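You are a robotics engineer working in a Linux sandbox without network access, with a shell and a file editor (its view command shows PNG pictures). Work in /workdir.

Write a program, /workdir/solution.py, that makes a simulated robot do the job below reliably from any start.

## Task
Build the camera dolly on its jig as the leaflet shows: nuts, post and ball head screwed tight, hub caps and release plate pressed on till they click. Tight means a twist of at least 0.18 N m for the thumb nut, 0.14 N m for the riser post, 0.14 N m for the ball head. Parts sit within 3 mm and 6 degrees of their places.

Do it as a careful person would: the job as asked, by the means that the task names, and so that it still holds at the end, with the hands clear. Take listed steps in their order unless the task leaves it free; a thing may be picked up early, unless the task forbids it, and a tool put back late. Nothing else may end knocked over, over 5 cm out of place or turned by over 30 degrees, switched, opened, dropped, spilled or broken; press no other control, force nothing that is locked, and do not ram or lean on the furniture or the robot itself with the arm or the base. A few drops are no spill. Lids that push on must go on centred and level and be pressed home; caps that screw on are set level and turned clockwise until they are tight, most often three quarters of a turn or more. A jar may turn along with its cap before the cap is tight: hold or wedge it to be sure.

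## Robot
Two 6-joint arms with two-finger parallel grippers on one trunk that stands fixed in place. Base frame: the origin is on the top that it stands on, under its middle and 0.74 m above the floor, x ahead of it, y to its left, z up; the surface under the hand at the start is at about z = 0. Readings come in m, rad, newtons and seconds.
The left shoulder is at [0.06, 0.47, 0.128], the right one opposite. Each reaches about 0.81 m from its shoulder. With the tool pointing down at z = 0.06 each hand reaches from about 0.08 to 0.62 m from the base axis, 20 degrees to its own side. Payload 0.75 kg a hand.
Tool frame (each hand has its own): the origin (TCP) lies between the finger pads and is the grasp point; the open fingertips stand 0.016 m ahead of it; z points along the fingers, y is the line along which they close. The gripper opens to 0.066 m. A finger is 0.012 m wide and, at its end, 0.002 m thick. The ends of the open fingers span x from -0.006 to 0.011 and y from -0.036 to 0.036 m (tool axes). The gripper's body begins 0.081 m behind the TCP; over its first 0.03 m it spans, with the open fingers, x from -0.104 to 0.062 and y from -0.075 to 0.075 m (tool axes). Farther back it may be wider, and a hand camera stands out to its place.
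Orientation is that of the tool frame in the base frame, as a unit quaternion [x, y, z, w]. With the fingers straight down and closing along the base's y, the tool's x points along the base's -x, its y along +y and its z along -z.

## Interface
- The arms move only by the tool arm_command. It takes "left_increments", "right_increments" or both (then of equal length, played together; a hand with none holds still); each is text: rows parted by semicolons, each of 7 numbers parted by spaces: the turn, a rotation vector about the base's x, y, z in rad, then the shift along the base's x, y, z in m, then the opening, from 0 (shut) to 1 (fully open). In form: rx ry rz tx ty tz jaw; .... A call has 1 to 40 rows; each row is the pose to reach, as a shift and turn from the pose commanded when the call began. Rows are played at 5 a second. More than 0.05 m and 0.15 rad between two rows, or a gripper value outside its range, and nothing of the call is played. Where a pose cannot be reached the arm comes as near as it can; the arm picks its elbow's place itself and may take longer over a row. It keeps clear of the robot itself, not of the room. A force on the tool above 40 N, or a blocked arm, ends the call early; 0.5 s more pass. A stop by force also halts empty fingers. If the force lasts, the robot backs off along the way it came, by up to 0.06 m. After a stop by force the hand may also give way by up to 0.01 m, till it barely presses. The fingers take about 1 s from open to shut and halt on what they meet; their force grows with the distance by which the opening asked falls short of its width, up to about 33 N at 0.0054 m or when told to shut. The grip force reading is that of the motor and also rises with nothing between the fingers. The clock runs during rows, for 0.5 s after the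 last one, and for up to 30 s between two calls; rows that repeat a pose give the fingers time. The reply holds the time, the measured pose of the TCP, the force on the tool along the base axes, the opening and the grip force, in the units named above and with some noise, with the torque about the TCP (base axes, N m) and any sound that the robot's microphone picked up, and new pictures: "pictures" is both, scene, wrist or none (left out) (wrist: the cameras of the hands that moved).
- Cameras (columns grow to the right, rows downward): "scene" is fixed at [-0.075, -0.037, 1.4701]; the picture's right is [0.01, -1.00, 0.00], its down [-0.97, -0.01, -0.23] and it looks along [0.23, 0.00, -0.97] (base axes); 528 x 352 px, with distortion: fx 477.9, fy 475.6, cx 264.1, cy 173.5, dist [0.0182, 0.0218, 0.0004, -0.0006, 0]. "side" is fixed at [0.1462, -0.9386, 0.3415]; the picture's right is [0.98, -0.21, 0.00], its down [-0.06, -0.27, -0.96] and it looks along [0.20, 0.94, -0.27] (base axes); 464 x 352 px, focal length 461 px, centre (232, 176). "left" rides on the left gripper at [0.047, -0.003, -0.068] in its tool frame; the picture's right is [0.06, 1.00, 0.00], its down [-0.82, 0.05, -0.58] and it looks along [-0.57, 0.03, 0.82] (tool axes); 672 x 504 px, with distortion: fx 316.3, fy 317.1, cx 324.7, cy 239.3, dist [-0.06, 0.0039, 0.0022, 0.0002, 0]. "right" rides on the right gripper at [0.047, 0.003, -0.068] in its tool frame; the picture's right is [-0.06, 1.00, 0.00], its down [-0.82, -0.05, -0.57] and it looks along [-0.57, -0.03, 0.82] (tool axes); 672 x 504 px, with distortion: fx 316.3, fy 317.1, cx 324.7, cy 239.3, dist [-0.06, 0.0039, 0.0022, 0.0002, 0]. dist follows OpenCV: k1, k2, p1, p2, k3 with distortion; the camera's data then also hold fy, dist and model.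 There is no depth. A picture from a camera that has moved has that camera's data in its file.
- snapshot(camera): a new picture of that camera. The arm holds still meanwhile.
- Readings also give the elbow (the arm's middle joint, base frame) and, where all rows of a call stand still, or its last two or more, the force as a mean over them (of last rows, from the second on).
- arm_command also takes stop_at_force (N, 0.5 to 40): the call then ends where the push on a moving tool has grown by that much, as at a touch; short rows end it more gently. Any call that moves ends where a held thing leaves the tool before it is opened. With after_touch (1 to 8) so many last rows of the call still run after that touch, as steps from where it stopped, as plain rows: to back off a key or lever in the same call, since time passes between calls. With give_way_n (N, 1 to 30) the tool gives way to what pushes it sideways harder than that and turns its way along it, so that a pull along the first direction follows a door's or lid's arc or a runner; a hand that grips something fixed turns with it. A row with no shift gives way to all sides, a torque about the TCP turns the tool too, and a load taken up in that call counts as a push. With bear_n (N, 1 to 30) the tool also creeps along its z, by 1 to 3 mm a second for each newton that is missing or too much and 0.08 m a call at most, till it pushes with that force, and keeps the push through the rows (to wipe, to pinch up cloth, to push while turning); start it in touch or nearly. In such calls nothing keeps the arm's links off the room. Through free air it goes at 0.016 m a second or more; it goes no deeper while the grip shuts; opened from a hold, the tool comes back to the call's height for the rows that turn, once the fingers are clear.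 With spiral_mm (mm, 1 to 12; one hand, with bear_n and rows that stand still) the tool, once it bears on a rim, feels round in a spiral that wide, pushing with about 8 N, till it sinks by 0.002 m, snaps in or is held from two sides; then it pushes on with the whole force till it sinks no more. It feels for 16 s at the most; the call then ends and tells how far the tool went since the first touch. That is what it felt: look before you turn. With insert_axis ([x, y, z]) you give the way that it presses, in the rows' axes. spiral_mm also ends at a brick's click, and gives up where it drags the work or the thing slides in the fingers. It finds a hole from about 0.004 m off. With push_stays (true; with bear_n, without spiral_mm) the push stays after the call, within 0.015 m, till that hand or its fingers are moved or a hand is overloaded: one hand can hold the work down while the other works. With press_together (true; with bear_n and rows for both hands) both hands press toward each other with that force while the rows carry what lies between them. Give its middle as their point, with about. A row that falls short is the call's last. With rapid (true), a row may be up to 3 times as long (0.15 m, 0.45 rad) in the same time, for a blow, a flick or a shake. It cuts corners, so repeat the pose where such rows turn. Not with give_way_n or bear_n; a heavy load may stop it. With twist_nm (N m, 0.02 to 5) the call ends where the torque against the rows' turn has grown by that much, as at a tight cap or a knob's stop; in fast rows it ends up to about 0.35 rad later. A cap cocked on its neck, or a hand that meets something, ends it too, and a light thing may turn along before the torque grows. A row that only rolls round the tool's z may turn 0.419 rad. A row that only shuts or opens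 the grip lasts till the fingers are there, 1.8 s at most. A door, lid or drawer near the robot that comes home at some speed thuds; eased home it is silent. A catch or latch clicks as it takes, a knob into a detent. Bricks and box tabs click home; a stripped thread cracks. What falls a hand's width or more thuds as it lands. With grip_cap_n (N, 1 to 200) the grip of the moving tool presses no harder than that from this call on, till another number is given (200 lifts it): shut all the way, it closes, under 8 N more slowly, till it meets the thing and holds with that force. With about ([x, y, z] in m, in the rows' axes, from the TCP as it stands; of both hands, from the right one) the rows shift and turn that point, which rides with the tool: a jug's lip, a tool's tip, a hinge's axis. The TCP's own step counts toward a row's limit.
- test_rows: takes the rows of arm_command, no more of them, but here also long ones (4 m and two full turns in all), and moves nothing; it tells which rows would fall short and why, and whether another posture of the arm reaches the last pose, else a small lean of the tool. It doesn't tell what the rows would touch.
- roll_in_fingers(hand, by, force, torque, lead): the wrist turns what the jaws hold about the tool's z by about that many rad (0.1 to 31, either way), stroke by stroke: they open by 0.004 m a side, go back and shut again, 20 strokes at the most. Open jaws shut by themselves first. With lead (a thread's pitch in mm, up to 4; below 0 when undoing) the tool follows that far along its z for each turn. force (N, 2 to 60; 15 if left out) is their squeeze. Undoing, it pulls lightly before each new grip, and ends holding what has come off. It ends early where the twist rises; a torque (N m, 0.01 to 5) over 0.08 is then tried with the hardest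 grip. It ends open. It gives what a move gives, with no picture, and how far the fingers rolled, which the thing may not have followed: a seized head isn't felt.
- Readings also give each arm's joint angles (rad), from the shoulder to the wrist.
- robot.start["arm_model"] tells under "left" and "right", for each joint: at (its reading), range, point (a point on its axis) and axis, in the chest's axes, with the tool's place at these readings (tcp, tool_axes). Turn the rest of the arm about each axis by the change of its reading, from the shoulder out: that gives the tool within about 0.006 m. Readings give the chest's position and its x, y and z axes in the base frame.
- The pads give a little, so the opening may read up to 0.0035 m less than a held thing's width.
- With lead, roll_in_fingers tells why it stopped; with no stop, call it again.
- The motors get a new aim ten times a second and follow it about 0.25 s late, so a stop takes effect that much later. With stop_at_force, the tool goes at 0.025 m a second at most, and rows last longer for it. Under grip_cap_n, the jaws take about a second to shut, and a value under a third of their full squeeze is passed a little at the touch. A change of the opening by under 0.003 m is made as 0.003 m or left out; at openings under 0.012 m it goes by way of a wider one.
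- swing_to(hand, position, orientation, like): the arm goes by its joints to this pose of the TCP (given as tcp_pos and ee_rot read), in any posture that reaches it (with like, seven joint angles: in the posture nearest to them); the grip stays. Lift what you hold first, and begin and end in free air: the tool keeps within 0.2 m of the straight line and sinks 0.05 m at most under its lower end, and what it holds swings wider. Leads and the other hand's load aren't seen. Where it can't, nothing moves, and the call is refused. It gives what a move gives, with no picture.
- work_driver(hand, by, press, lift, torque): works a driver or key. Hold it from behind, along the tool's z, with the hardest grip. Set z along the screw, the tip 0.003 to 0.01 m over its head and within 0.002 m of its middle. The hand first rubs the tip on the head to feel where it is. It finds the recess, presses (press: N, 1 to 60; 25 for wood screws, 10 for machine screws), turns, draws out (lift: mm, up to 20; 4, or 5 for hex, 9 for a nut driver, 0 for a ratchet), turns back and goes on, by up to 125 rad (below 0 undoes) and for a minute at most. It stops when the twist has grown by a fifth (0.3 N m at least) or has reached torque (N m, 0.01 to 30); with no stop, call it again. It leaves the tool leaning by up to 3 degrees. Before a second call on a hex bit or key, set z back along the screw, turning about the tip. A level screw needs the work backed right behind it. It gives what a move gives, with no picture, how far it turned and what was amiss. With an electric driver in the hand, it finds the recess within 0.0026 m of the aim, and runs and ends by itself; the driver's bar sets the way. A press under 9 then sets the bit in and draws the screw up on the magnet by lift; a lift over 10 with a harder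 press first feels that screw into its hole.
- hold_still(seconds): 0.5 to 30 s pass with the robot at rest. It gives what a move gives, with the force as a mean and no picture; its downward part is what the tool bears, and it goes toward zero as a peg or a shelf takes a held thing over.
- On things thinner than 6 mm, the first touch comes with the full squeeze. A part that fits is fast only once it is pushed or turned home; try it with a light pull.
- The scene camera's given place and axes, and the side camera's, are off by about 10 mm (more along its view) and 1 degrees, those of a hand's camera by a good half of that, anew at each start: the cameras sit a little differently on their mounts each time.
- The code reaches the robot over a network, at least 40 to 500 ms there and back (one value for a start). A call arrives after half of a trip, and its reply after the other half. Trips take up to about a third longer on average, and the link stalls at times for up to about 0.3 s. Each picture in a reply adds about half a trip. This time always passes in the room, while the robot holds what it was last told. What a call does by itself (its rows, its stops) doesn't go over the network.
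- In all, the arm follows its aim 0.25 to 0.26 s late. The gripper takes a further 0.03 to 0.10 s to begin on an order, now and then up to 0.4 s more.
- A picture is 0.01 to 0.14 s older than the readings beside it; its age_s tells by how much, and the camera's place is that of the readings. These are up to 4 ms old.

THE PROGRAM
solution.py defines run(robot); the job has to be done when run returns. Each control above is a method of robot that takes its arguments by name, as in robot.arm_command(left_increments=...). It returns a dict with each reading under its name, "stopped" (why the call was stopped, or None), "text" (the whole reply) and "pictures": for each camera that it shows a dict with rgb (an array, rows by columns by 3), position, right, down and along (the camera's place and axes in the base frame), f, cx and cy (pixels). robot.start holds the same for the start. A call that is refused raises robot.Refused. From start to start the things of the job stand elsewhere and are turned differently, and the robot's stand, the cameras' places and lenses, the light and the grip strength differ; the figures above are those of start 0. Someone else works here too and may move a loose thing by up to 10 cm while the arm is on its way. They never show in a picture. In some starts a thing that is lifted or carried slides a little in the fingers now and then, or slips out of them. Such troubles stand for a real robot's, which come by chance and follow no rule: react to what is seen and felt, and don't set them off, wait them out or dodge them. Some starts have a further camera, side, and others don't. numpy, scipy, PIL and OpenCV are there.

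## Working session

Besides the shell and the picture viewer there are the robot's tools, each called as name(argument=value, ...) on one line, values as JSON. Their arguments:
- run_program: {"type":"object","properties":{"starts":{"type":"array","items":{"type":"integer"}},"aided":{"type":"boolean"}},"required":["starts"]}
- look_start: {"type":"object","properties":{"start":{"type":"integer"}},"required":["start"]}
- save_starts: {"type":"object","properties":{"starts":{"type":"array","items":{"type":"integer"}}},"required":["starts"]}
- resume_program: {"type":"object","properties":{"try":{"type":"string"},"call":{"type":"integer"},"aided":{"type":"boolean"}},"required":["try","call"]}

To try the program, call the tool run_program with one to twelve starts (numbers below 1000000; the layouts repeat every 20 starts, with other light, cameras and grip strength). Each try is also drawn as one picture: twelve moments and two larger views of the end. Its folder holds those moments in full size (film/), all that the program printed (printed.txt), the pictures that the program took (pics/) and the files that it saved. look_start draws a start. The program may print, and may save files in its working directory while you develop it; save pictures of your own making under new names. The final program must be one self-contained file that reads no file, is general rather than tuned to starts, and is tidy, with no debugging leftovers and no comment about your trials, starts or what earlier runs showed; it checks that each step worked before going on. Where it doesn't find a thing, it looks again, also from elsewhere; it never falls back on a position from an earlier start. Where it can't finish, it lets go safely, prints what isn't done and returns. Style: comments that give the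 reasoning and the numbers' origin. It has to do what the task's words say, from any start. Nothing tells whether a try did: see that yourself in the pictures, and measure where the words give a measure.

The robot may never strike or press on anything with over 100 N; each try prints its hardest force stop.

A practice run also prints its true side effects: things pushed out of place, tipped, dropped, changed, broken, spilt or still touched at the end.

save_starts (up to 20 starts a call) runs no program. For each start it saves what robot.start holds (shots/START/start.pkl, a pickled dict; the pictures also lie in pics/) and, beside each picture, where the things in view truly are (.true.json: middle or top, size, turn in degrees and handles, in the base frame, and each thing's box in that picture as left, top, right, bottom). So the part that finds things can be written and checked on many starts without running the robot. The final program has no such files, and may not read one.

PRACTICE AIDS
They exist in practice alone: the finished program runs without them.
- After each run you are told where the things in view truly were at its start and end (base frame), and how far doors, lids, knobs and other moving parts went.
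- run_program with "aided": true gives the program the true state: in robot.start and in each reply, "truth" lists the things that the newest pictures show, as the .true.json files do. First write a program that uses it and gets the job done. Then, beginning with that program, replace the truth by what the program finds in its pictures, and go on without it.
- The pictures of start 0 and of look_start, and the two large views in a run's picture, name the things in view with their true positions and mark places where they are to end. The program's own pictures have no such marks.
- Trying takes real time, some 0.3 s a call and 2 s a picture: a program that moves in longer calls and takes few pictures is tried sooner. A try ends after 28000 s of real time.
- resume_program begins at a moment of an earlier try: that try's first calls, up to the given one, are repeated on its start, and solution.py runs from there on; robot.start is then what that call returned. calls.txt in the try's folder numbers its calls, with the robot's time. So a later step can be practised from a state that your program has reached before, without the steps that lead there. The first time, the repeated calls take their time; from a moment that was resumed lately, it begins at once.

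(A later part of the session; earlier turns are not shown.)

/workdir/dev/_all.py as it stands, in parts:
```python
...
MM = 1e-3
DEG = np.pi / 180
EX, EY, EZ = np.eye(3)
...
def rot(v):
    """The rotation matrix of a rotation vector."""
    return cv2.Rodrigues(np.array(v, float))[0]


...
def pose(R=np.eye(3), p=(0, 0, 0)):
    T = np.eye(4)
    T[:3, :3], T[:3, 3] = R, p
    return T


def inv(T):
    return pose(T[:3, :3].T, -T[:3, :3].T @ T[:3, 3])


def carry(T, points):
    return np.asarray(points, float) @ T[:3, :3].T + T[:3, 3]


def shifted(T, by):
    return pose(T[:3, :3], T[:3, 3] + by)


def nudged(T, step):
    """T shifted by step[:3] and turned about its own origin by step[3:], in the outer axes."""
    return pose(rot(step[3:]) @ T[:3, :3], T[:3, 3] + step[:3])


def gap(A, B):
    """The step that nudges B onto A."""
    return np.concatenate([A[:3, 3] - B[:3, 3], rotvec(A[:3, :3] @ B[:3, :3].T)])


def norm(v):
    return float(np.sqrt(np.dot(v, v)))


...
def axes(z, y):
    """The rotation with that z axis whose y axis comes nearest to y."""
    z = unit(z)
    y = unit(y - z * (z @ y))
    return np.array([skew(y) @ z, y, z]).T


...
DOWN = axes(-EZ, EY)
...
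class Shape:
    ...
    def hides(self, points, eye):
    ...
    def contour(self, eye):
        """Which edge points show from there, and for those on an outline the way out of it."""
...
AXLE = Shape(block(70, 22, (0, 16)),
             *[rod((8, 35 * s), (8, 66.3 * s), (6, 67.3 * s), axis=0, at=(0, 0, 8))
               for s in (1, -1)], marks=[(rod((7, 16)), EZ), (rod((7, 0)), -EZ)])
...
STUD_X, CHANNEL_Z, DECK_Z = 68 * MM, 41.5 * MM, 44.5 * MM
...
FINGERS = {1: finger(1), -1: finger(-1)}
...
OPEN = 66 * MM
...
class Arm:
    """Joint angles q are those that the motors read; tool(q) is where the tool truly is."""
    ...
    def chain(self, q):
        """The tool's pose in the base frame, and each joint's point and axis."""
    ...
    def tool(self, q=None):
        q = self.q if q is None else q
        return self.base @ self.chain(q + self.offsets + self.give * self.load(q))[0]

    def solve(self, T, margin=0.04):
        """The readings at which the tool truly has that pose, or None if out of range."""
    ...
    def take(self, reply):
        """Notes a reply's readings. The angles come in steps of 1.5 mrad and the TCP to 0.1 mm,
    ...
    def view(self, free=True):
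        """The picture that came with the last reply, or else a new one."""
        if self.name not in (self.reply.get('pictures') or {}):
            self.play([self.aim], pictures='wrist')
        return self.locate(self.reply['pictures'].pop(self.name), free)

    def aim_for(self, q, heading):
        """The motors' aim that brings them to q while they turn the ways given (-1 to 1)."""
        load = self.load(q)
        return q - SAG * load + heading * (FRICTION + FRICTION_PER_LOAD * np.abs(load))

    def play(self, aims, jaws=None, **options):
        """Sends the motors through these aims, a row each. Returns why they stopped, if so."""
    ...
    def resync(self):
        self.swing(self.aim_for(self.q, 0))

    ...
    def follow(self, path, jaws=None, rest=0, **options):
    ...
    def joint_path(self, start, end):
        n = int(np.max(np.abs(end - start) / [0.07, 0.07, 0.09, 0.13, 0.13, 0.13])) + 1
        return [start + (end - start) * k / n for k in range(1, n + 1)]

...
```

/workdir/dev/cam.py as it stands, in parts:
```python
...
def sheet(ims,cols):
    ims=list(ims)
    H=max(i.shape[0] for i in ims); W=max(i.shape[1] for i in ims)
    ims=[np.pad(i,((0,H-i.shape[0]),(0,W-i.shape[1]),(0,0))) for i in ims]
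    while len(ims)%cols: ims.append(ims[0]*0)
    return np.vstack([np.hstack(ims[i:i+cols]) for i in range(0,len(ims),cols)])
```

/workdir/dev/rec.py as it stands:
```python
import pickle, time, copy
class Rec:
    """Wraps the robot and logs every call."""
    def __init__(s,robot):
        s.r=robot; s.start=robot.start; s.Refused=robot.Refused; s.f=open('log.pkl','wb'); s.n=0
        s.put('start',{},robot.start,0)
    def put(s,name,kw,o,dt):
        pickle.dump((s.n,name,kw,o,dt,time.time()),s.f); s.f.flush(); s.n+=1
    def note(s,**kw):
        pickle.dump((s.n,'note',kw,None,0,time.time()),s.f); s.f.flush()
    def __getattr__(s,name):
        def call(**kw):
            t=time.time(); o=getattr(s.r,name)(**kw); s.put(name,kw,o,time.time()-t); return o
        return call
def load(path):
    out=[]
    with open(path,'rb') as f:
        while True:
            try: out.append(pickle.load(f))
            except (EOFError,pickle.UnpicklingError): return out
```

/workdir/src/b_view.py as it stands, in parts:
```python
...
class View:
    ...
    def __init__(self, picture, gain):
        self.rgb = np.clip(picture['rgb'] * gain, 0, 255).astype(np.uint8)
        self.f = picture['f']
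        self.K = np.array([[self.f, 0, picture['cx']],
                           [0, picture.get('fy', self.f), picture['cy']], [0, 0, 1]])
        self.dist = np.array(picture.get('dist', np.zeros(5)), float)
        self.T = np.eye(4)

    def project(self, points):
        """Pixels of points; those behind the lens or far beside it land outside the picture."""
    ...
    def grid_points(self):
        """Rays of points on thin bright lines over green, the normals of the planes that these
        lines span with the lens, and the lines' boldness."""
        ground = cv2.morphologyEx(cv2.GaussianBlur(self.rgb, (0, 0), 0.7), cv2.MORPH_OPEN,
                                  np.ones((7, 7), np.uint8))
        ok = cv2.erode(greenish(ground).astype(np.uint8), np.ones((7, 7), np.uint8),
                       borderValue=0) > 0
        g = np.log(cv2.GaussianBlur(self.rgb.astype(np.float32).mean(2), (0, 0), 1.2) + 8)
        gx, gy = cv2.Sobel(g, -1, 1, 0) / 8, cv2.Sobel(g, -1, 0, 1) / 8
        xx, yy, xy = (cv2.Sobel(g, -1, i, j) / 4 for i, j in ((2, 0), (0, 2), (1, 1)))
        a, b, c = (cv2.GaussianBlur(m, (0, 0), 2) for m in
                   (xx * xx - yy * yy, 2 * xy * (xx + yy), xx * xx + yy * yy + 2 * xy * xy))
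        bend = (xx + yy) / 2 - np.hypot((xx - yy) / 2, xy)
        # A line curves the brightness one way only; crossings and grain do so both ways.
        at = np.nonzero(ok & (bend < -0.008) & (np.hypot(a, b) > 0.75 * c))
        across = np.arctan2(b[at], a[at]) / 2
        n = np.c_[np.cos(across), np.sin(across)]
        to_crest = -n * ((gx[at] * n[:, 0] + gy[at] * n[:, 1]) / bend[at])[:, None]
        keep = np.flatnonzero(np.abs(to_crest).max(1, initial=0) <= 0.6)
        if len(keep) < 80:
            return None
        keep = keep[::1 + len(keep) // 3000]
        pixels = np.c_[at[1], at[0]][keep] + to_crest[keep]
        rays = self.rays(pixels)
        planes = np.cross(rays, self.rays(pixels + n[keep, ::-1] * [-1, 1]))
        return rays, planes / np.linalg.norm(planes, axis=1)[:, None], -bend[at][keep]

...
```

```bash
cd /workdir && cat > src/d_fit.py <<'EOF'


# ---------------------------------------------------------------------------------------------
# Fitting a shape to pictures
# ---------------------------------------------------------------------------------------------

def in_sight(view, points, blockers=()):
    """Which points lie in the picture, clear of the fingers and of the (shape, pose) given."""
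    pixels = view.project(points)
    seen = np.all((pixels > 3) & (pixels < np.array(view.rgb.shape[1::-1]) - 4), axis=1)
    fingers = [(FINGERS[s], view.tool @ pose(p=EY * s * (view.width / 2 - 0.2 * MM)))
               for s in (1, -1)]
    for shape, T in [*fingers, *blockers]:
        back = inv(T)
        seen[seen] = ~shape.hides(carry(back, points[seen]), carry(back, view.T[:3, 3]))
    return seen


def edge_pull(view, shape, tint, T, reach, blockers):
    """For each edge point in sight: how many pixels away the likeliest edge in the picture lies,
    that distance's slope by the pose, the edge's strength (0 to 1) and the point's weight."""
    i, outward = shape.contour(carry(inv(T), view.T[:3, 3]))
    P = carry(T, shape.points[i])
    seen = in_sight(view, P, blockers)
    if seen.sum() < 4:
        return np.zeros(0), np.zeros((0, 6)), np.zeros(0), np.zeros(0)
    i, outward, P = i[seen], outward[seen] @ T[:3, :3].T, P[seen]
    at = view.project(P)
    slope = (view.project(P[:, None] + 1e-4 * np.eye(3)) - at[:, None]) * 1e4
    along = np.einsum('ij,ijk->ik', shape.stretch[i] @ T[:3, :3].T, slope)
    length = np.linalg.norm(along, axis=1)
    n = along[:, ::-1] * [-1, 1] / (length[:, None] + 1e-9)
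    slope = np.einsum('ijk,ik->ij', slope, n)
    flip = np.where((slope * outward).sum(1) < 0, -1, 1)[:, None]
    n, slope = n * flip, slope * flip
    s = np.arange(-2 * reach - 4, 2 * reach + 5) / 2
    xy = (at[:, None] + n[:, None] * s[:, None]).astype(np.float32)
    line = cv2.remap(view.smooth, xy[..., 0], xy[..., 1], cv2.INTER_LINEAR,
                     borderMode=cv2.BORDER_REPLICATE).astype(np.float32) + 12
    change = line[:, 2:] - line[:, :-2]
    change = 2 * change - change.mean(2, keepdims=True)     # hue counts double: shadows lack it
    g = np.linalg.norm(change, axis=2) / line.mean((1, 2))[:, None]
    before, g, after = g[:, 2:-4], g[:, 3:-3], g[:, 4:-2]
    strength = g ** 2 / (g ** 2 + 0.12 ** 2) * ((g >= before) & (g > after))
    own = tint(line - 12)
    inner, outer = own[:, :-8], own[:, 8:]
    strength *= 0.2 + 0.8 * np.where(outward.any(1)[:, None], inner, np.maximum(inner, outer))
    best = np.arange(len(i)), (strength * np.exp(-(s[4:-4] / (0.7 * reach)) ** 2)).argmax(1)
    crest = (after - before)[best] / (np.abs(2 * g - before - after)[best] + 1e-6)
    return (s[4:-4][best[1]] + 0.25 * np.clip(crest, -1, 1),
            np.c_[slope, np.cross(P - T[:3, 3], slope)], strength[best], np.minimum(length / 4, 1))


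def fit(shape, tint, T, views, spread, reaches=(8, 6, 4, 3, 2, 2), blockers=()):
    """The pose near T (its covariance is spread) at which the shape's edges lie on those in the
    pictures, the share of them that do, and how much edge was in sight."""
    start, prior = T, np.linalg.inv(spread)
    for reach in reaches:
        pulls = [edge_pull(view, shape, tint, T, reach, blockers) for view in views]
        r, J, strength, weight = (np.concatenate(x) for x in zip(*pulls))
        w = weight * strength / (1 + (r / (0.4 * reach)) ** 2) / (0.4 * reach) ** 2
        T = nudged(T, np.linalg.solve(J.T @ (J * w[:, None]) + prior,
                                      J.T @ (w * r) + prior @ gap(start, T)))
    return T, weight @ (strength * np.exp(-r ** 2 / 2)) / (weight.sum() + 1e-6), weight.sum()
EOF
python - <<'EOF'
s=open('/workdir/src/b_view.py').read()
s=s.replace("        self.f = picture['f']\n","        self.smooth = cv2.GaussianBlur(self.rgb, (0, 0), 0.7)\n        self.f = picture['f']\n")
s=s.replace('''cv2.morphologyEx(cv2.GaussianBlur(self.rgb, (0, 0), 0.7), cv2.MORPH_OPEN,
                                  np.ones((7, 7), np.uint8))''','''cv2.morphologyEx(self.smooth, cv2.MORPH_OPEN, np.ones((7, 7), np.uint8))''')
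open('/workdir/src/b_view.py','w').write(s)
EOF
cat >> dev/lib.py <<'EOF'
def overlay(v,items,p=None,half=0.05,px=500,gamma=0.6,label=''):
    if p is None: im=v.rgb.copy(); k=1; M=np.eye(3)[:2]
    else:
        p=np.array(p,float); c=v.project(p); d=norm(p-v.T[:3,3]); r=half/d*v.f; k=px/2/r
        M=np.array([[k,0,px/2-c[0]*k],[0,k,px/2-c[1]*k]])
        im=cv2.warpAffine(v.rgb,M,(px,px),flags=cv2.INTER_CUBIC)
    im=(255*(im/255.)**gamma).astype(np.uint8)
    for sh,T in items:
        P=carry(T,sh.points[sh.contour(carry(inv(T),v.T[:3,3]))[0]]); P=P[in_sight(v,P)]
        for u in v.project(P)*k+M[:,2]:
            if np.abs(u).max()<5000: cv2.circle(im,(int(u[0]*16),int(u[1]*16)),12,(0,255,255),-1,cv2.LINE_AA,4)
    cv2.putText(im,str(label),(5,22),0,0.6,(255,255,0),2); return im
def keep(name,im): cv2.imwrite(name+'.png',np.ascontiguousarray(im[...,::-1]))
EOF
cat > dev/xp.py <<'EOF'
from lib import *
import os,re
anyt=lambda c: np.ones(c.shape[:-1],np.float32)
class X:
    """experiment state"""
    def __init__(s,robot):
        s.robot=robot; s.arms={h:Arm(robot,h) for h in ('left','right')}; s.k=0
        deck=[t for t in robot.start['truth'] if t['name']=='dolly deck'][0]['centre']; s.org=np.array([deck[0],deck[1],0])
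        for a in s.arms.values(): a.view(); a.resync()
        s.L,s.R=s.arms['left'],s.arms['right']; s.G={}
    def save(s,name):
        r=s.robot; s.robot=None; s.n=r.n
        for a in s.arms.values(): a.robot=None
        pickle.dump(s,open(name+'.ck','wb')); s.bind(r); print('== checkpoint',name,'call',r.n-1)
    def bind(s,r):
        s.robot=r
        for a in s.arms.values(): a.robot=r
    @staticmethod
    def load(path,robot):
        s=pickle.load(open(path,'rb')); robot.n=s.n; s.bind(robot); return s
    def say(s,a,tag,T=None,text=False):
        o=a.reply; t=o['text']; extra=[l for l in t.split('\n') if not re.match(r'(left_|right_|t:|chest|truth)',l)]
        print('%s t=%.0f'%(tag,o['t']),'' if T is None else gap(a.tool(),T)*1e3,'F',a.force,'M',np.array(o[a.name+'_moment']),'w %.1f g %.0f'%(a.width*1e3,o[a.name+'_finger_force']),o['stopped'] or '',' | '.join(extra)[:600] if text else '')
    def truth(s,a,name,near):
        c=[t for t in a.reply.get('truth',[]) if name in t['name']]
        if c:
            t=min(c,key=lambda t:norm(t['centre']-s.org-near)); print('   truth',name,(t['centre']-s.org)*1e3,'yaw',t['yaw'],'tilt',t['tilt'])
    def go(s,a,T,pic=False,z=0.13):
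        now=a.tool(); path=[]; last=a.q
        for W in ([shifted(now,EZ*(z-now[2,3]))] if now[2,3]<z-0.01 else [])+([shifted(T,EZ*(z-T[2,3]))] if T[2,3]<z-0.01 else [])+[T]:
            w=a.solve(W)
            if w is None: print('no ik',W[:3,3]); continue
            path+=a.joint_path(last,w); last=w
        r=a.follow(path,pictures='wrist' if pic else 'none')
        if r: print('stopped',r)
        return a.view() if pic else None
    def to(s,a,T,step=0.02,**kw):
        return a.follow(a.line(a.tool(),T,step),**kw)
    def settle(s,a,T,tol=0.5*MM,n=3,pic=False):
        errs=[]
        for k in range(n+1):
            e=gap(a.tool(),T); errs.append('%.1f'%(norm(e[:3])*1e3))
            if norm(e[:3])<tol or k==n: break
            q=a.solve(T); a.play([a.aim_for(q,np.clip((q-a.q)/1.5e-3,-1,1))]*2)
        print('   settle',errs,e*1e3)
    def look(s,a,p,yaw,off,tilt,ztcp):
        R=rot(EZ*yaw*DEG)@rot(-EY*tilt*DEG)@DOWN
        d=R@np.array([-np.sin(off*DEG),0,np.cos(off*DEG)]); cz=ztcp+(R@a.camera[:3,3])[2]
        c=np.array(p)+d*(cz-p[2])/d[2]
        return s.go(a,pose(R,c-R@a.camera[:3,3]),True)
    def park(s,a): s.go(a,pose(DOWN,[-0.05,a.side*0.3,0.16]))
    def shot(s,v,items,p,label,half=0.06):
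        s.k+=1; keep('o%02d'%s.k,overlay(v,items,p,half,400,label=label))
    def refine(s,v,shape,T,label,sig=(3,3,3,5,5,5)):
        T2,sc,n=fit(shape,anyt,T,[v],np.diag(np.r_[np.array(sig[:3])*MM,np.array(sig[3:])*DEG]**2))
        print('   fit',label,gap(T2,T)*1e3,'score %.2f n %.0f'%(sc,n),v.on_grid); s.shot(v,[(shape,T2)],carry(T2,shape.middle),label,max(0.03,shape.radius*1.3)); return T2
    def pick(s,a,shape,T,G,opening,label,back=0.045,grip=200):
        a.jaw=OPEN; W=T@G; v=s.go(a,W@pose(p=-EZ*back),True)
        T=s.refine(v,shape,T,label,(3,3,.3,1,1,5)); W=T@G
        a.jaw=opening; s.to(a,W,0.012); s.settle(a,W)
        a.jaw=0; a.play([a.aim],grip_cap_n=grip); s.say(a,'gripped',W,True); held=inv(a.tool())@T
        s.to(a,shifted(a.tool(),EZ*0.04),pictures='wrist'); v=a.view()
        s.G[a.name]=inv(v.tool)@s.refine(v,shape,v.tool@held,label+' held'); print('   held',s.G[a.name][:3,3]*1e3); s.say(a,'lifted')
    def base_dir(s,a,d): return (a.chain(a.q)[0][:3,:3]@a.tool()[:3,:3].T@d).tolist()
EOF
cat > solution.py <<'EOF'
import sys; sys.path.insert(0,'/workdir/dev')
from xp import *
def run(robot):
    robot=Rec(robot); x=X(robot); L,R=x.L,x.R
    for a in (L,R):
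        s=a.side
        for p,yaw,tilt in (([0.05,s*.3,0],0,0),([-.05,s*.3,0],-s*70,20),([0,s*.12,0],-s*110,-10),([-.03,s*.1,0],s*10,22),([0,s*.25,0],s*70,15)): x.look(a,p,yaw,25,tilt,0.11)
        x.park(a)
    G=pose(axes(-EZ,EY),[0.003,0,0.021]); T=pose(rot(EZ*48*DEG),[0.118,-0.225,0.011])
    x.pick(R,AXLE,T,G,0.036,'axle')
    P=pose(rot(EZ*90*DEG),[-STUD_X,0,0.072]); W=P@inv(x.G['right'])
    x.go(R,shifted(W,EZ*0.012)); x.to(R,W,0.005); x.settle(R,W); v=R.view()
    x.refine(v,AXLE,v.tool@x.G['right'],'axle over'); x.save('over')
    r=R.play([R.aim],bear_n=8,spiral_mm=4,insert_axis=x.base_dir(R,-EZ),pictures='wrist'); x.say(R,'spiral',W,True); x.truth(R,'axle',P[:3,3])
    v=R.view(False); x.refine(v,AXLE,v.tool@x.G['right'],'axle in'); x.save('in')
EOF
```

```text
(no output)
```

run_program(starts=[0], aided=true)

```text
start 0: the program ran to its end; ended at 86 s after 28 calls; force stops 0; side effects: dl deck is still touched; dl axle1 is still touched; picture: runs/007_start0/film.png
truly, at the start (base frame, m): dolly axle middle [0.35, 0.089, 0.019], turned 161.0 degrees; skate wheel middle [0.32, 0.175, 0.037], turned 0.0 degrees; skate wheel middle [0.32, -0.125, 0.037], turned 0.0 degrees; dolly axle middle [0.433, -0.2, 0.019], turned -132.0 degrees; skate wheel middle [0.32, 0.245, 0.037], turned 0.0 degrees; skate wheel middle [0.32, -0.195, 0.037], turned 0.0 degrees; thumb nut middle [0.188, 0.256, 0.018], turned 120.0 degrees; hub cap middle [0.235, 0.175, 0.019], turned 19.0 degrees; hub cap middle [0.235, -0.125, 0.019], turned 19.0 degrees; thumb nut middle [0.291, -0.383, 0.012], turned 86.0 degrees; hub cap middle [0.235, 0.245, 0.019], turned 19.0 degrees; hub cap middle [0.235, -0.195, 0.019], turned 19.0 degrees;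 riser post middle [0.439, 0.389, 0.024], turned 122.0 degrees; ball head middle [0.494, -0.363, 0.023], turned -126.0 degrees; release plate middle [0.148, -0.149, 0.007], turned 2.0 degrees; dolly deck middle [0.315, 0.025, 0.051], turned -90.0 degrees
truly, at the end (base frame, m): dolly axle middle [0.35, 0.089, 0.019], turned 161.0 degrees; skate wheel middle [0.32, 0.175, 0.037], turned 0.0 degrees; skate wheel middle [0.32, -0.125, 0.037], turned 0.0 degrees; dolly axle middle [0.246, 0.027, 0.051], turned -90.0 degrees; skate wheel middle [0.32, 0.245, 0.037], turned 0.0 degrees; skate wheel middle [0.32, -0.195, 0.037], turned 0.0 degrees; thumb nut middle [0.188, 0.256, 0.018], turned 120.0 degrees; hub cap middle [0.235, 0.175, 0.019], turned 19.0 degrees; hub cap middle [0.235, -0.125, 0.019], turned 18.0 degrees; thumb nut middle [0.291, -0.383, 0.012], turned 87.0 degrees; hub cap middle [0.235, 0.245, 0.019], turned 19.0 degrees; hub cap middle [0.235, -0.195, 0.019], turned 18.0 degrees; riser post middle [0.441, 0.39, 0.024], turned 32.0 degrees; ball head middle [0.494, -0.363, 0.023], turned -126.0 degrees; release plate middle [0.148, -0.149, 0.007], turned 2.0 degrees; dolly deck middle [0.315, 0.025, 0.051], turned -91.0 degrees
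   fit axle [ 0.31  0.38 -0.83  7.28 -5.51  1.99] score 0.88 n 187 True
   settle ['0.7', '1.8', '2.5', '1.6'] [ 0.33 -0.70 -1.45 -4.68  0.25 -0.96]
gripped t=57 [-0.01 -0.92 -2.09 -6.29  2.50 -0.93] F [-1.90 -0.50  3.80] M [ 0.16 -0.19  0.01] w 21.1 g 33  right joints allow a turn about the tool's z of: [3.316, -2.793]
   fit axle held [  0.76  -0.33   0.27  -3.69 -14.71   0.95] score 0.80 n 197 True
   held [ 1.91 -0.14 18.66]
lifted t=58  F [-0.80  0.00 -5.10] M [ 0.09 -0.09 -0.02] w 21.1 g 33  
   settle ['2.1', '1.0', '1.6', '1.1'] [-0.55 -0.97  0.13 -6.64 -1.24  0.50]
   fit axle over [-0.15  0.04  0.15 -1.77  8.14  0.03] score 0.76 n 197 True
== checkpoint over call 27
spiral t=86 [ -1.32   2.00 -29.41  34.51 -29.35  -5.62] F [ 2.40  0.60 15.50] M [-0.39  0.16 -0.05] w 21.1 g 33  right joints allow a turn about the tool's z of: [3.316, -2.618] | the right tool went since the first touch: [-0.0011, 0.0015, 0.0003]
   truth axle [-69.00   2.00  51.00] yaw -90.0 tilt 1
   fit axle in [ 0.04 -0.09  0.21 -6.03 -6.13  1.86] score 0.70 n 194 True
== checkpoint in call 28
```

```bash
cd /workdir && cat > dev/os.sh <<'EOF'
#!/bin/bash
# sheet of the overlays of a run
cd /workdir/dev && python - "$@" <<'PY'
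import sys,glob,cv2
from cam import save,sheet
fs=sorted(glob.glob('/workdir/runs/%s*/o*.*g'%sys.argv[1])); a=int(sys.argv[2]) if len(sys.argv)>2 else 0; b=int(sys.argv[3]) if len(sys.argv)>3 else 99
print(len(fs)); save('a',sheet([cv2.imread(f)[...,::-1] for f in fs[a:b]],min(5,len(fs[a:b]))))
PY
EOF
chmod +x dev/os.sh; dev/os.sh 007; tail -5 runs/007_start0/calls.txt | cut -c1-200
```

```text
4
24 63.3 s arm_command
25 64.2 s arm_command
26 65.2 s arm_command
27 66.0 s arm_command
28 85.9 s arm_command
```

View /workdir/v/a.png

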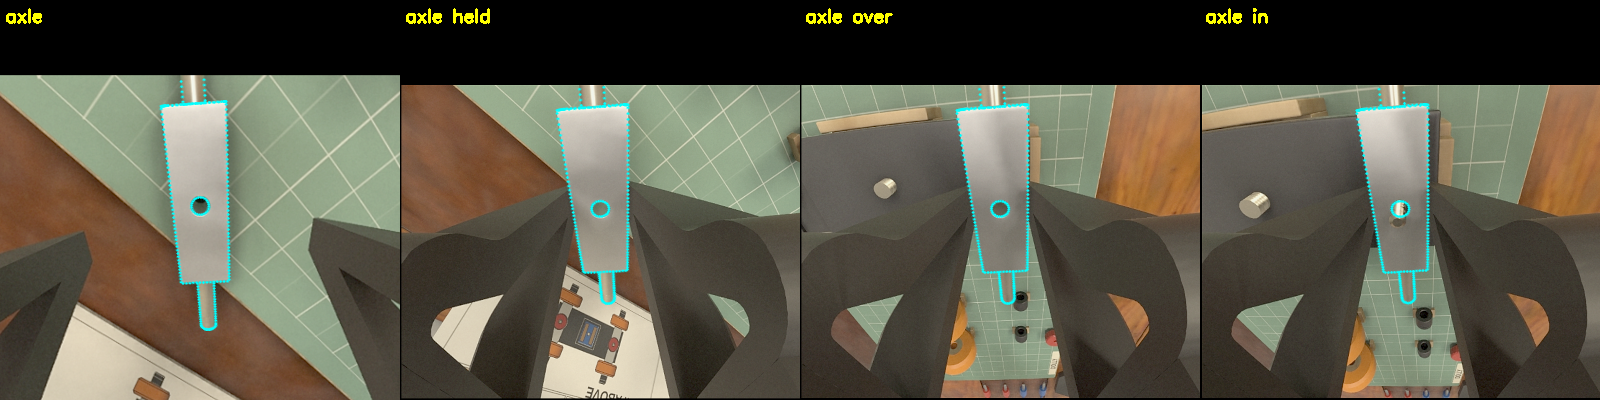

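```bash
cd /workdir && cat > solution.py <<'EOF'
import sys; sys.path.insert(0,'/workdir/dev')
from xp import *
def run(robot):
    robot=Rec(robot); x=X.load('/workdir/runs/007_start0/over.ck',robot); L,R=x.L,x.R
    P=pose(rot(EZ*90*DEG),[-STUD_X,0.0002,0.069]); G=x.G['right']
    now=lambda: gap(R.tool()@G,P)*1e3
    for dx,dy in ((0,0),(1,0),(2,0),(3,0),(-1.5,0),(-2.5,0),(0,1.5),(0,2.5),(0,-2),(0,0)):
        W=shifted(P,[dx*MM,dy*MM,0])@inv(G)
        x.to(R,shifted(W,EZ*0.018),0.01); x.to(R,shifted(W,EZ*0.003),0.004); a=now()
        x.to(R,shifted(W,-EZ*0.008),0.003); print((dx,dy),a[:3],'->',now(),R.force)
    x.to(R,shifted(W,-EZ*0.0305),0.004,pictures='wrist'); print(now(),R.force); x.truth(R,'axle',P[:3,3]); x.truth(R,'deck',P[:3,3])
    R.jaw=0.034; R.play([R.aim_for(R.q,0)]); x.say(R,'open'); x.to(R,shifted(R.tool(),EZ*0.05),pictures='wrist'); x.truth(R,'axle',P[:3,3]); R.view()
    x.park(R)
    # nut
    G=pose(axes(-EZ,EY),[0,0,0.020]); T=pose(np.eye(3),[-0.127,0.231,0.011])
    x.pick(L,NUT,T,pose(rot(-EZ*60*DEG))@G,0.042,'nut'); G=x.G['left']
    Wt=pose(rot(-EZ*60*DEG)@DOWN); P=pose(axes(EZ,(Wt@G)[:3,1]),[-STUD_X,0.0002,0.069]); W=P@inv(G)
    now=lambda: gap(L.tool()@G,P)*1e3
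    x.go(L,shifted(W,EZ*0.018),True); x.to(L,shifted(W,EZ*0.003),0.004); x.save('nutover')
    for dx,dy in ((0,0),(1.5,0),(2.5,0),(0,-2),(0,0)):
        W=shifted(P,[dx*MM,dy*MM,0])@inv(G)
        x.to(L,shifted(W,EZ*0.018),0.01); x.to(L,shifted(W,EZ*0.003),0.004); a=now()
        x.to(L,shifted(W,-EZ*0.008),0.003); print((dx,dy),a[:3],'->',now(),L.force)
    x.to(L,shifted(W,-EZ*0.014),0.003,pictures='wrist'); print(now(),L.force); x.truth(L,'nut',P[:3,3]); v=L.view(False); x.refine(v,NUT,v.tool@G,'nut on'); x.save('nuton')
    L.take(robot.roll_in_fingers(hand='left',by=12,force=15,torque=0.25,lead=1.0)); x.say(L,'rolled',W,True); L.resync(); v=L.view(False); x.truth(L,'nut',P[:3,3]); x.shot(v,[],P[:3,3],'rolled')
EOF
```

```text
(no output)
```

resume_program(try="007_start0", call=27, aided=true)

```text
start 0: the program ran to its end; ended at 213 s after 62 calls; force stops 0; side effects: dl nut0 is still touched; picture: runs/008_start0/film.png
truly, at the start (base frame, m): dolly axle middle [0.35, 0.089, 0.019], turned 161.0 degrees; skate wheel middle [0.32, 0.175, 0.037], turned 0.0 degrees; skate wheel middle [0.32, -0.125, 0.037], turned 0.0 degrees; dolly axle middle [0.433, -0.2, 0.019], turned -132.0 degrees; skate wheel middle [0.32, 0.245, 0.037], turned 0.0 degrees; skate wheel middle [0.32, -0.195, 0.037], turned 0.0 degrees; thumb nut middle [0.188, 0.256, 0.018], turned 120.0 degrees; hub cap middle [0.235, 0.175, 0.019], turned 19.0 degrees; hub cap middle [0.235, -0.125, 0.019], turned 19.0 degrees; thumb nut middle [0.291, -0.383, 0.012], turned 86.0 degrees; hub cap middle [0.235, 0.245, 0.019], turned 19.0 degrees; hub cap middle [0.235, -0.195, 0.019], turned 19.0 degrees; riser post middle [0.439, 0.389, 0.024], turned 122.0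 degrees; ball head middle [0.494, -0.363, 0.023], turned -126.0 degrees; release plate middle [0.148, -0.149, 0.007], turned 2.0 degrees; dolly deck middle [0.315, 0.025, 0.051], turned -90.0 degrees
truly, at the end (base frame, m): dolly axle middle [0.35, 0.089, 0.019], turned 161.0 degrees; skate wheel middle [0.32, 0.175, 0.037], turned 0.0 degrees; skate wheel middle [0.32, -0.125, 0.037], turned 0.0 degrees; dolly axle middle [0.247, 0.024, 0.05], turned -89.0 degrees; skate wheel middle [0.32, 0.245, 0.037], turned 0.0 degrees; skate wheel middle [0.32, -0.195, 0.037], turned 0.0 degrees; thumb nut middle [0.247, 0.024, 0.07], turned 23.0 degrees; hub cap middle [0.235, 0.175, 0.019], turned 19.0 degrees; hub cap middle [0.235, -0.125, 0.019], turned 19.0 degrees; thumb nut middle [0.291, -0.384, 0.012], turned 89.0 degrees; hub cap middle [0.235, 0.245, 0.019], turned 19.0 degrees; hub cap middle [0.235, -0.195, 0.019], turned 19.0 degrees; riser post middle [0.441, 0.39, 0.024], turned 32.0 degrees; ball head middle [0.494, -0.363, 0.023], turned -126.0 degrees; release plate middle [0.148, -0.149, 0.007], turned 2.0 degrees; dolly deck middle [0.315, 0.024, 0.051], turned -90.0 degrees
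.19  1.12] -> [ 0.58 -0.14 -7.40  2.13 -2.80  1.23] [-0.40  0.30  0.40]
(2, 0) [ 2.46 -0.74  1.14] -> [ 2.88  0.37 -0.90  9.36 -4.84  1.27] [ 0.70  0.60 14.90]
(3, 0) [ 2.92 -0.36  3.30] -> [ 3.09  0.52 -0.79  7.52 -3.56 -1.27] [ 0.10  2.50 15.80]
(-1.5, 0) [-0.69 -0.79  1.61] -> [-0.88 -1.35 -9.18 -2.49 -1.18  0.01] [1.30 1.60 2.90]
(-2.5, 0) [-1.97 -0.44  2.09] -> [-1.15 -1.33 -9.80 -6.34 -1.44 -0.62] [ 0.80 -1.20  1.30]
(0, 1.5) [-0.31  1.19  3.28] -> [ 0.34  0.76 -9.08 -2.13  0.05 -1.36] [0.70 1.60 1.70]
(0, 2.5) [0.92 1.57 2.70] -> [ 0.95  1.22 -1.38  2.39 -2.85 -1.45] [ 0.50  1.40 17.00]
(0, -2) [ 0.28 -2.61  1.92] -> [ 0.49 -1.52 -0.60  9.77 -4.39 -0.21] [ 0.20 -0.60 12.70]
(0, 0) [0.73 0.23 3.91] -> [ 0.15 -0.30 -9.59 -1.43 -0.31  0.30] [1.90 2.30 2.30]
[  0.28   0.49 -24.61   8.72  -2.31  -2.80] [ 0.40  4.10 16.70]
   truth axle [-68.00   0.00  53.00] yaw -90.0 tilt 0
   truth deck [ 0.00  0.00 51.00] yaw -89.0 tilt 0
open t=109  F [ 0.60  2.90 -1.30] M [0.07 0.02 0.00] w 34.1 g 0  
   truth axle [-68.00   0.00  52.00] yaw -90.0 tilt 5
   fit nut [ -0.14   0.23   0.72 -20.14  -4.82   1.72] score 0.67 n 147 True
   settle ['1.0', '0.7', '2.2', '1.3'] [-0.13  1.10 -0.63  3.22 -0.51 -5.37]
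gripped t=122 [-0.48  1.16 -0.68  1.69  1.75 -9.52] F [ 0.70 -4.20  3.00] M [ 0.05 -0.03 -0.08] w 26.3 g 32  left joints allow a turn about the tool's z of: [2.967, -3.142]
   fit nut held [ -0.12   0.61   0.73  26.17  14.90 -19.22] score 0.72 n 191 True
   held [-0.73  0.05 18.60]
lifted t=123  F [-1.00 -0.90 -4.80] M [-0.11 -0.12  0.03] w 26.3 g 33  
== checkpoint nutover call 70
(0, 0) [-0.36 -0.02  1.00] -> [-0.30  0.20 -3.76 -5.96 -2.49  0.93] [ 0.10 -0.50 17.00]
(1.5, 0) [1.79 0.38 1.84] -> [  2.71  -1.71   1.42 -14.51  -5.93  -1.51] [ 0.00 -0.20 19.60]
(2.5, 0) [ 1.82 -0.04  1.62] -> [  2.34  -1.74   1.13 -13.37  -5.31  -4.08] [-0.20  0.40 20.70]
(0, -2) [-0.98 -2.46  2.09] -> [  0.59  -3.17  -1.96 -10.84  -4.89  -0.32] [ 0.60 -0.20 13.60]
(0, 0) [-0.74 -0.97  1.28] -> [  0.15  -2.72  -2.64 -10.81  -3.83  -0.07] [ 0.10 -1.10 13.10]
[  0.42  -1.85  -5.25 -14.78  -5.99  -1.18] [ 0.20  0.80 20.10]
   truth nut [-68.00   0.00  71.00] yaw 120.0 tilt 0
   fit nut on [ -0.95   2.29   1.45  67.17 -14.68   7.47] score 0.55 n 194 True
== checkpoint nuton call 86
rolled t=211 [    0.63    -1.99    -1.35    41.08   -47.05 -2692.83] F [ 1.40 -4.80  0.70] M [0.17 0.04 0.01] w 41.8 g 0  fingers rolled: 8.046 | strokes: 8
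   truth nut [-68.00  -1.00  70.00] yaw 23.0 tilt 0
```

```bash
cd /workdir && dev/os.sh 008; head -3 runs/008_start0/printed.txt; tail -32 runs/008_start0/calls.txt | tr '\n' ';'; cd dev; python - <<'EOF'
from lib import *
log=load('/workdir/runs/008_start0/log.pkl')
for n,name,kw,o,dt,tm in log[-22:]:
    if o: print(n,name,o['t'],o['left_tcp_pos'],np.array(o['left_tcp_pos'])*1e3,o['left_contact_force'],o['left_gripper_width'],[l for l in o['text'].split('\n') if not l.startswith(('left_','right_','t:','chest','left joints'))])
EOF
```

```text
4
(0, 0) [ 0.18 -0.48  3.04] -> [ 0.32 -0.47 -9.19 -2.82  0.14  3.00] [0.30 3.40 1.50]
(1, 0) [ 1.24 -0.19  1.12] -> [ 0.58 -0.14 -7.40  2.13 -2.80  1.23] [-0.40  0.30  0.40]
(2, 0) [ 2.46 -0.74  1.14] -> [ 2.88  0.37 -0.90  9.36 -4.84  1.27] [ 0.70  0.60 14.90]
58 107.9 s arm_command;59 108.7 s arm_command;60 109.9 s arm_command;61 113.4 s arm_command;62 116.8 s arm_command;63 118.2 s arm_command;64 119.2 s arm_command;65 120.2 s arm_command;66 121.2 s arm_command;67 122.3 s arm_command;68 123.3 s arm_command;69 126.8 s arm_command;70 128.3 s arm_command;71 129.3 s arm_command;72 130.6 s arm_command;73 132.0 s arm_command;74 133.2 s arm_command;75 134.8 s arm_command;76 136.1 s arm_command;77 137.1 s arm_command;78 138.7 s arm_command;79 140.1 s arm_command;80 141.0 s arm_command;81 142.6 s arm_command;82 144.0 s arm_command;83 145.2 s arm_command;84 146.5 s arm_command;85 147.9 s arm_command;86 149.3 s arm_command;87 211.2 s roll_in_fingers;88 212.0 s swing_to;89 213.1 s arm_command;68 arm_command 123.3 [0.1833, 0.2573, 0.0705] [183.30 257.30  70.50] [-1.0, -0.9, -4.8] 0.0263 []
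69 arm_command 126.8 [0.2435, 0.0281, 0.1065] [243.50  28.10 106.50] [0.1, -2.0, 2.5] 0.0263 []
70 arm_command 128.3 [0.2434, 0.0285, 0.0899] [243.40  28.50  89.90] [1.8, -0.9, 2.9] 0.0263 []
71 arm_command 129.3 [0.2436, 0.0282, 0.1061] [243.60  28.20 106.10] [0.0, 0.6, -5.0] 0.0263 []
72 arm_command 130.6 [0.2434, 0.0283, 0.0897] [243.40  28.30  89.70] [0.4, -0.8, 3.2] 0.0263 []
73 arm_command 132.0 [0.2435, 0.0286, 0.0849] [243.50  28.60  84.90] [0.1, -0.5, 17.0] 0.0263 []
74 arm_command 133.2 [0.2461, 0.0275, 0.1083] [246.10  27.50 108.30] [-0.3, 0.5, -3.5] 0.0263 []
75 arm_command 134.8 [0.2456, 0.0286, 0.0905] [245.60  28.60  90.50] [0.0, -1.9, 2.3] 0.0263 []
76 arm_command 136.1 [0.2465, 0.0269, 0.0901] [246.50  26.90  90.10] [0.0, -0.2, 19.6] 0.0263 []
77 arm_command 137.1 [0.246, 0.0272, 0.108] [246.00  27.20 108.00] [-1.1, 0.4, -4.7] 0.0263 []
78 arm_command 138.7 [0.2456, 0.0283, 0.0903] [245.60  28.30  90.30] [0.2, -1.2, 8.1] 0.0263 []
79 arm_command 140.1 [0.2461, 0.0269, 0.0898] [246.10  26.90  89.80] [-0.2, 0.4, 20.7] 0.0263 []
80 arm_command 141.0 [0.2425, 0.0255, 0.1084] [242.50  25.50 108.40] [0.4, 0.8, -3.5] 0.0263 []
81 arm_command 142.6 [0.2428, 0.0259, 0.0908] [242.80  25.90  90.80] [1.2, -1.1, 2.7] 0.0263 []
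82 arm_command 144.0 [0.2444, 0.0254, 0.0867] [244.40  25.40  86.70] [0.6, -0.2, 13.6] 0.0264 []
83 arm_command 145.2 [0.2431, 0.0265, 0.1069] [243.10  26.50 106.90] [-0.8, 1.0, -4.0] 0.0263 []
84 arm_command 146.5 [0.2431, 0.0273, 0.09] [243.10  27.30  90.00] [0.5, -1.2, 7.0] 0.0263 []
85 arm_command 147.9 [0.244, 0.0258, 0.086] [244.00  25.80  86.00] [0.1, -1.1, 13.1] 0.0263 []
86 arm_command 149.3 [0.2443, 0.0268, 0.0834] [244.30  26.80  83.40] [0.2, 0.8, 20.1] 0.0263 []
87 roll_in_fingers 211.2 [0.2444, 0.0263, 0.0873] [244.40  26.30  87.30] [1.4, -4.8, 0.7] 0.0418 ['fingers rolled: 8.046', 'strokes: 8']
88 swing_to 212.0 [0.2442, 0.0268, 0.0874] [244.20  26.80  87.40] [-2.0, 3.8, -2.4] 0.0418 []
89 arm_command 213.1 [0.2445, 0.0262, 0.0874] [244.50  26.20  87.40] [1.5, -3.0, 2.9] 0.0264 []
```

View /workdir/v/a.png

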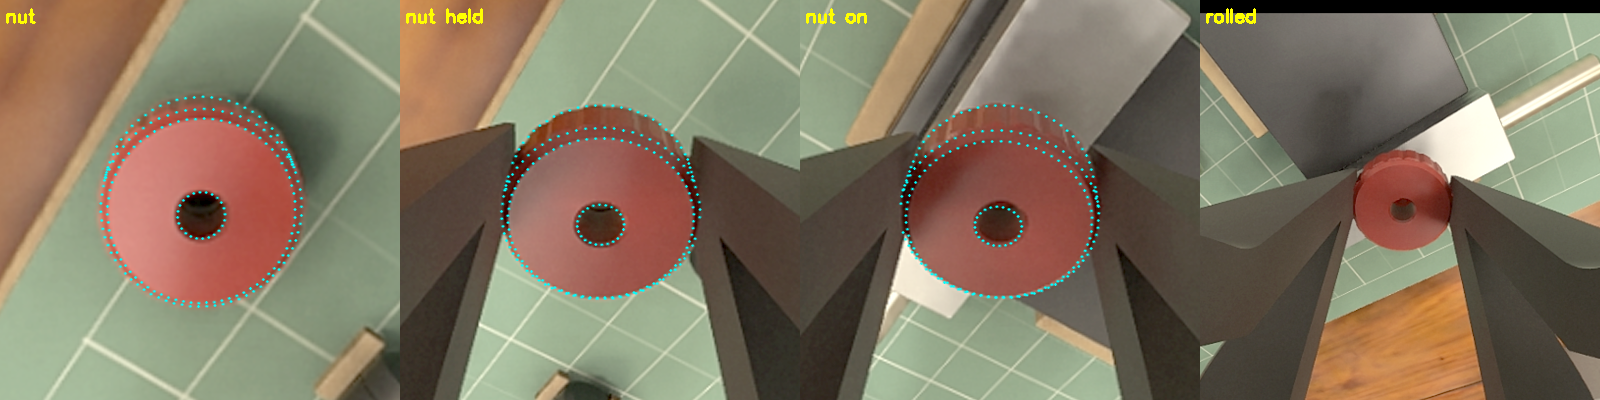

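```bash
cd /workdir && cat >> dev/xp.py <<'EOF'
    def roll(s,a,by,rate=0.41,**kw):
        n=int(abs(by)/rate)+1; e=np.eye(6)[5]*a.sense[5]
        return a.play([a.aim+e*by*k/n for k in range(1,n+1)],**kw)
    def rollpos(s,a): return a.q[5]*a.sense[5]
EOF
cat > solution.py <<'EOF'
import sys; sys.path.insert(0,'/workdir/dev')
from xp import *
def run(robot):
    robot=Rec(robot); x=X.load('/workdir/runs/008_start0/nuton.ck',robot); L,R=x.L,x.R
    print(L.limits[5]); z=0.064; P=np.array([-STUD_X,-0.0005,0])
    for k in range(9):
        L.jaw=0.040; L.play([L.aim_for(L.q,0)])
        x.roll(L,-2.95-x.rollpos(L))
        W=pose(axes(-EZ,L.tool()[:3,1]),P+EZ*(z+0.020)); x.to(L,W,pictures='wrist'); v=L.view(); x.truth(L,'nut',P)
        T=x.refine(v,NUT,pose(np.eye(3),P+EZ*z),'nut',(1,1,3,.5,.5,.5)); z=T[2,3]; print('   z %.2f'%(z*1e3))
        L.jaw=0; L.play([L.aim],grip_cap_n=12); x.say(L,'grip',W); r0=x.rollpos(L)
        r=x.roll(L,2.95-r0,twist_nm=0.12); x.say(L,'turned %.2f'%(x.rollpos(L)-r0),W,r is not None); z-=(x.rollpos(L)-r0)/6.28*MM
        if r: break
    x.save('snug')
    L.play([L.aim],grip_cap_n=200)
    for k in range(12):
        r0=x.rollpos(L); x.roll(L,0.06); o=L.reply
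        print('turn %.3f lag %.3f'%(x.rollpos(L)-r0,(L.aim[5]-L.q[5])*L.sense[5]),o['left_moment'],o['stopped'],[l for l in o['text'].split('\n') if 'ound' in l or 'heard' in l])
EOF
```

```text
(no output)
```

resume_program(try="008_start0", call=86, aided=true)

```text
start 0: the program ran to its end; ended at 234 s after 49 calls; force stops 0; side effects: dl nut0 is still touched; picture: runs/009_start0/film.png
truly, at the start (base frame, m): dolly axle middle [0.35, 0.089, 0.019], turned 161.0 degrees; skate wheel middle [0.32, 0.175, 0.037], turned 0.0 degrees; skate wheel middle [0.32, -0.125, 0.037], turned 0.0 degrees; dolly axle middle [0.433, -0.2, 0.019], turned -132.0 degrees; skate wheel middle [0.32, 0.245, 0.037], turned 0.0 degrees; skate wheel middle [0.32, -0.195, 0.037], turned 0.0 degrees; thumb nut middle [0.188, 0.256, 0.018], turned 120.0 degrees; hub cap middle [0.235, 0.175, 0.019], turned 19.0 degrees; hub cap middle [0.235, -0.125, 0.019], turned 19.0 degrees; thumb nut middle [0.291, -0.383, 0.012], turned 86.0 degrees; hub cap middle [0.235, 0.245, 0.019], turned 19.0 degrees; hub cap middle [0.235, -0.195, 0.019], turned 19.0 degrees; riser post middle [0.439, 0.389, 0.024], turned 122.0 degrees; ball head middle [0.494, -0.363, 0.023], turned -126.0 degrees; release plate middle [0.148, -0.149, 0.007], turned 2.0 degrees; dolly deck middle [0.315, 0.025, 0.051], turned -90.0 degrees
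truly, at the end (base frame, m): dolly axle middle [0.35, 0.089, 0.019], turned 161.0 degrees; skate wheel middle [0.32, 0.175, 0.037], turned 0.0 degrees; skate wheel middle [0.32, -0.125, 0.037], turned 0.0 degrees; dolly axle middle [0.247, 0.023, 0.051], turned -89.0 degrees; skate wheel middle [0.32, 0.245, 0.037], turned 0.0 degrees; skate wheel middle [0.32, -0.195, 0.037], turned 0.0 degrees; thumb nut middle [0.247, 0.023, 0.066], turned 104.0 degrees; hub cap middle [0.235, 0.175, 0.019], turned 19.0 degrees; hub cap middle [0.235, -0.125, 0.019], turned 19.0 degrees; thumb nut middle [0.291, -0.384, 0.012], turned 89.0 degrees; hub cap middle [0.235, 0.245, 0.019], turned 19.0 degrees; hub cap middle [0.235, -0.195, 0.019], turned 19.0 degrees; riser post middle [0.441, 0.39, 0.024], turned 32.0 degrees; ball head middle [0.494, -0.363, 0.023], turned -125.0 degrees; release plate middle [0.148, -0.149, 0.007], turned 2.0 degrees; dolly deck middle [0.315, 0.024, 0.052], turned -89.0 degrees
.04] F [ 3.20 -8.40 -0.10] M [0.07 0.18 0.01] w 27.7 g 10  
   truth nut [-68.00   0.00  69.00] yaw 171.0 tilt 0
   fit nut [  0.18   0.11   0.02 -12.28  -2.38  -0.58] score 0.68 n 194 True
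   z 63.25
grip t=176 [ 0.31 -0.36  0.01  2.90 -2.02  6.15] F [-2.30  5.50  1.50] M [0.01 0.05 0.01] w 27.2 g 10  
turned 5.89 t=180 [  0.55   0.26  -0.55   7.19  -1.94 401.07] F [-0.90  3.80 -0.30] M [ 0.14 -0.05  0.00] w 27.2 g 10  
   truth nut [-68.00   0.00  68.00] yaw -168.0 tilt 0
   fit nut [  0.22   0.30   0.10 -11.81  -2.50   0.87] score 0.68 n 198 True
   z 62.41
grip t=187 [-0.57  1.15  0.09 -3.46  0.71 -0.62] F [ 3.10 -5.90  0.90] M [0.22 0.02 0.03] w 26.9 g 10  
turned 5.88 t=191 [ -0.49   1.67  -0.12  -2.41   1.39 406.03] F [ 2.90 -6.90 -0.20] M [0.17 0.05 0.03] w 26.9 g 10  
   truth nut [-68.00   1.00  67.00] yaw -144.0 tilt 0
   fit nut [-0.16  0.89 -0.02 -3.92 -0.68 -0.19] score 0.67 n 194 True
   z 61.46
grip t=198 [ 0.08 -0.84 -0.43  2.30 -1.78  4.47] F [-2.20  6.60  0.80] M [0.06 0.12 0.00] w 27.2 g 10  
turned 5.89 t=202 [  0.22  -0.90  -1.02   3.98  -1.20 396.29] F [-0.60  0.60  1.20] M [0.08 0.15 0.02] w 26.9 g 10  
   truth nut [-69.00   0.00  66.00] yaw -117.0 tilt 0
   fit nut [ -0.38   0.19  -0.08 -10.03  -3.05  -0.33] score 0.70 n 195 True
   z 60.44
grip t=210 [ 0.45  0.45 -0.02 -0.34  1.44 -2.75] F [ 3.90 -8.10 -0.10] M [0.19 0.07 0.00] w 27.6 g 10  
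turned 5.88 t=213 [  0.15   1.25  -0.83  -1.46   3.19 402.91] F [ 3.80 -9.20 -0.30] M [0.08 0.11 0.03] w 27.5 g 10  
   truth nut [-68.00   1.00  65.00] yaw -94.0 tilt 0
   fit nut [-0.20  0.87  0.25  7.36 -0.77  1.06] score 0.62 n 194 True
   z 59.76
grip t=221 [ 0.21 -0.31 -0.07  2.42 -1.32  5.85] F [-1.40  5.50 -0.60] M [-0.04  0.10  0.06] w 27.5 g 9  
turned 2.77 t=224 [   -1.66     2.08    -0.54    -2.42    26.82 -2764.77] F [ 1.20 -0.40  0.30] M [0.16 0.16 0.07] w 26.9 g 10  
== checkpoint snug call 122
turn 0.045 lag 0.021 [-0.11, 0.0, 0.25] None []
turn 0.057 lag 0.024 [-0.12, 0.02, 0.32] None []
turn 0.055 lag 0.029 [-0.05, -0.07, 0.37] None []
turn 0.055 lag 0.034 [-0.02, -0.11, 0.41] None []
turn 0.065 lag 0.029 [-0.01, -0.14, 0.4] None []
turn 0.054 lag 0.035 [-0.06, -0.03, 0.45] None []
turn 0.070 lag 0.025 [-0.01, -0.17, 0.37] None []
turn 0.073 lag 0.012 [-0.09, -0.08, 0.08] None []
turn 0.058 lag 0.014 [-0.02, -0.07, 0.18] None []
turn 0.052 lag 0.022 [-0.02, -0.07, 0.3] None []
turn 0.068 lag 0.014 [-0.08, 0.01, 0.21] None []
turn 0.039 lag 0.035 [-0.06, -0.03, 0.42] None []
```

```bash
cd /workdir && cat > solution.py <<'EOF'
import sys; sys.path.insert(0,'/workdir/dev')
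from xp import *
def run(robot):
    robot=Rec(robot); x=X.load('/workdir/runs/009_start0/snug.ck',robot); L,R=x.L,x.R
    L.play([L.aim],grip_cap_n=200); r0=x.rollpos(L); P=np.array([-STUD_X,0,0.06])
    for k in range(14):
        x.roll(L,0.22,pictures='wrist' if k%3==2 else 'none'); o=L.reply
        print('turn %.3f lag %.3f'%(x.rollpos(L)-r0,(L.aim[5]-L.q[5])*L.sense[5]),o['left_moment'],o['left_contact_force'],o['stopped'],[l for l in o['text'].split('\n') if not l.startswith(('left','right','t:','chest','truth'))])
        if k%3==2: x.truth(L,'nut',P); x.truth(L,'deck',P)
    print(o.keys())
EOF
```

```text
(no output)
```

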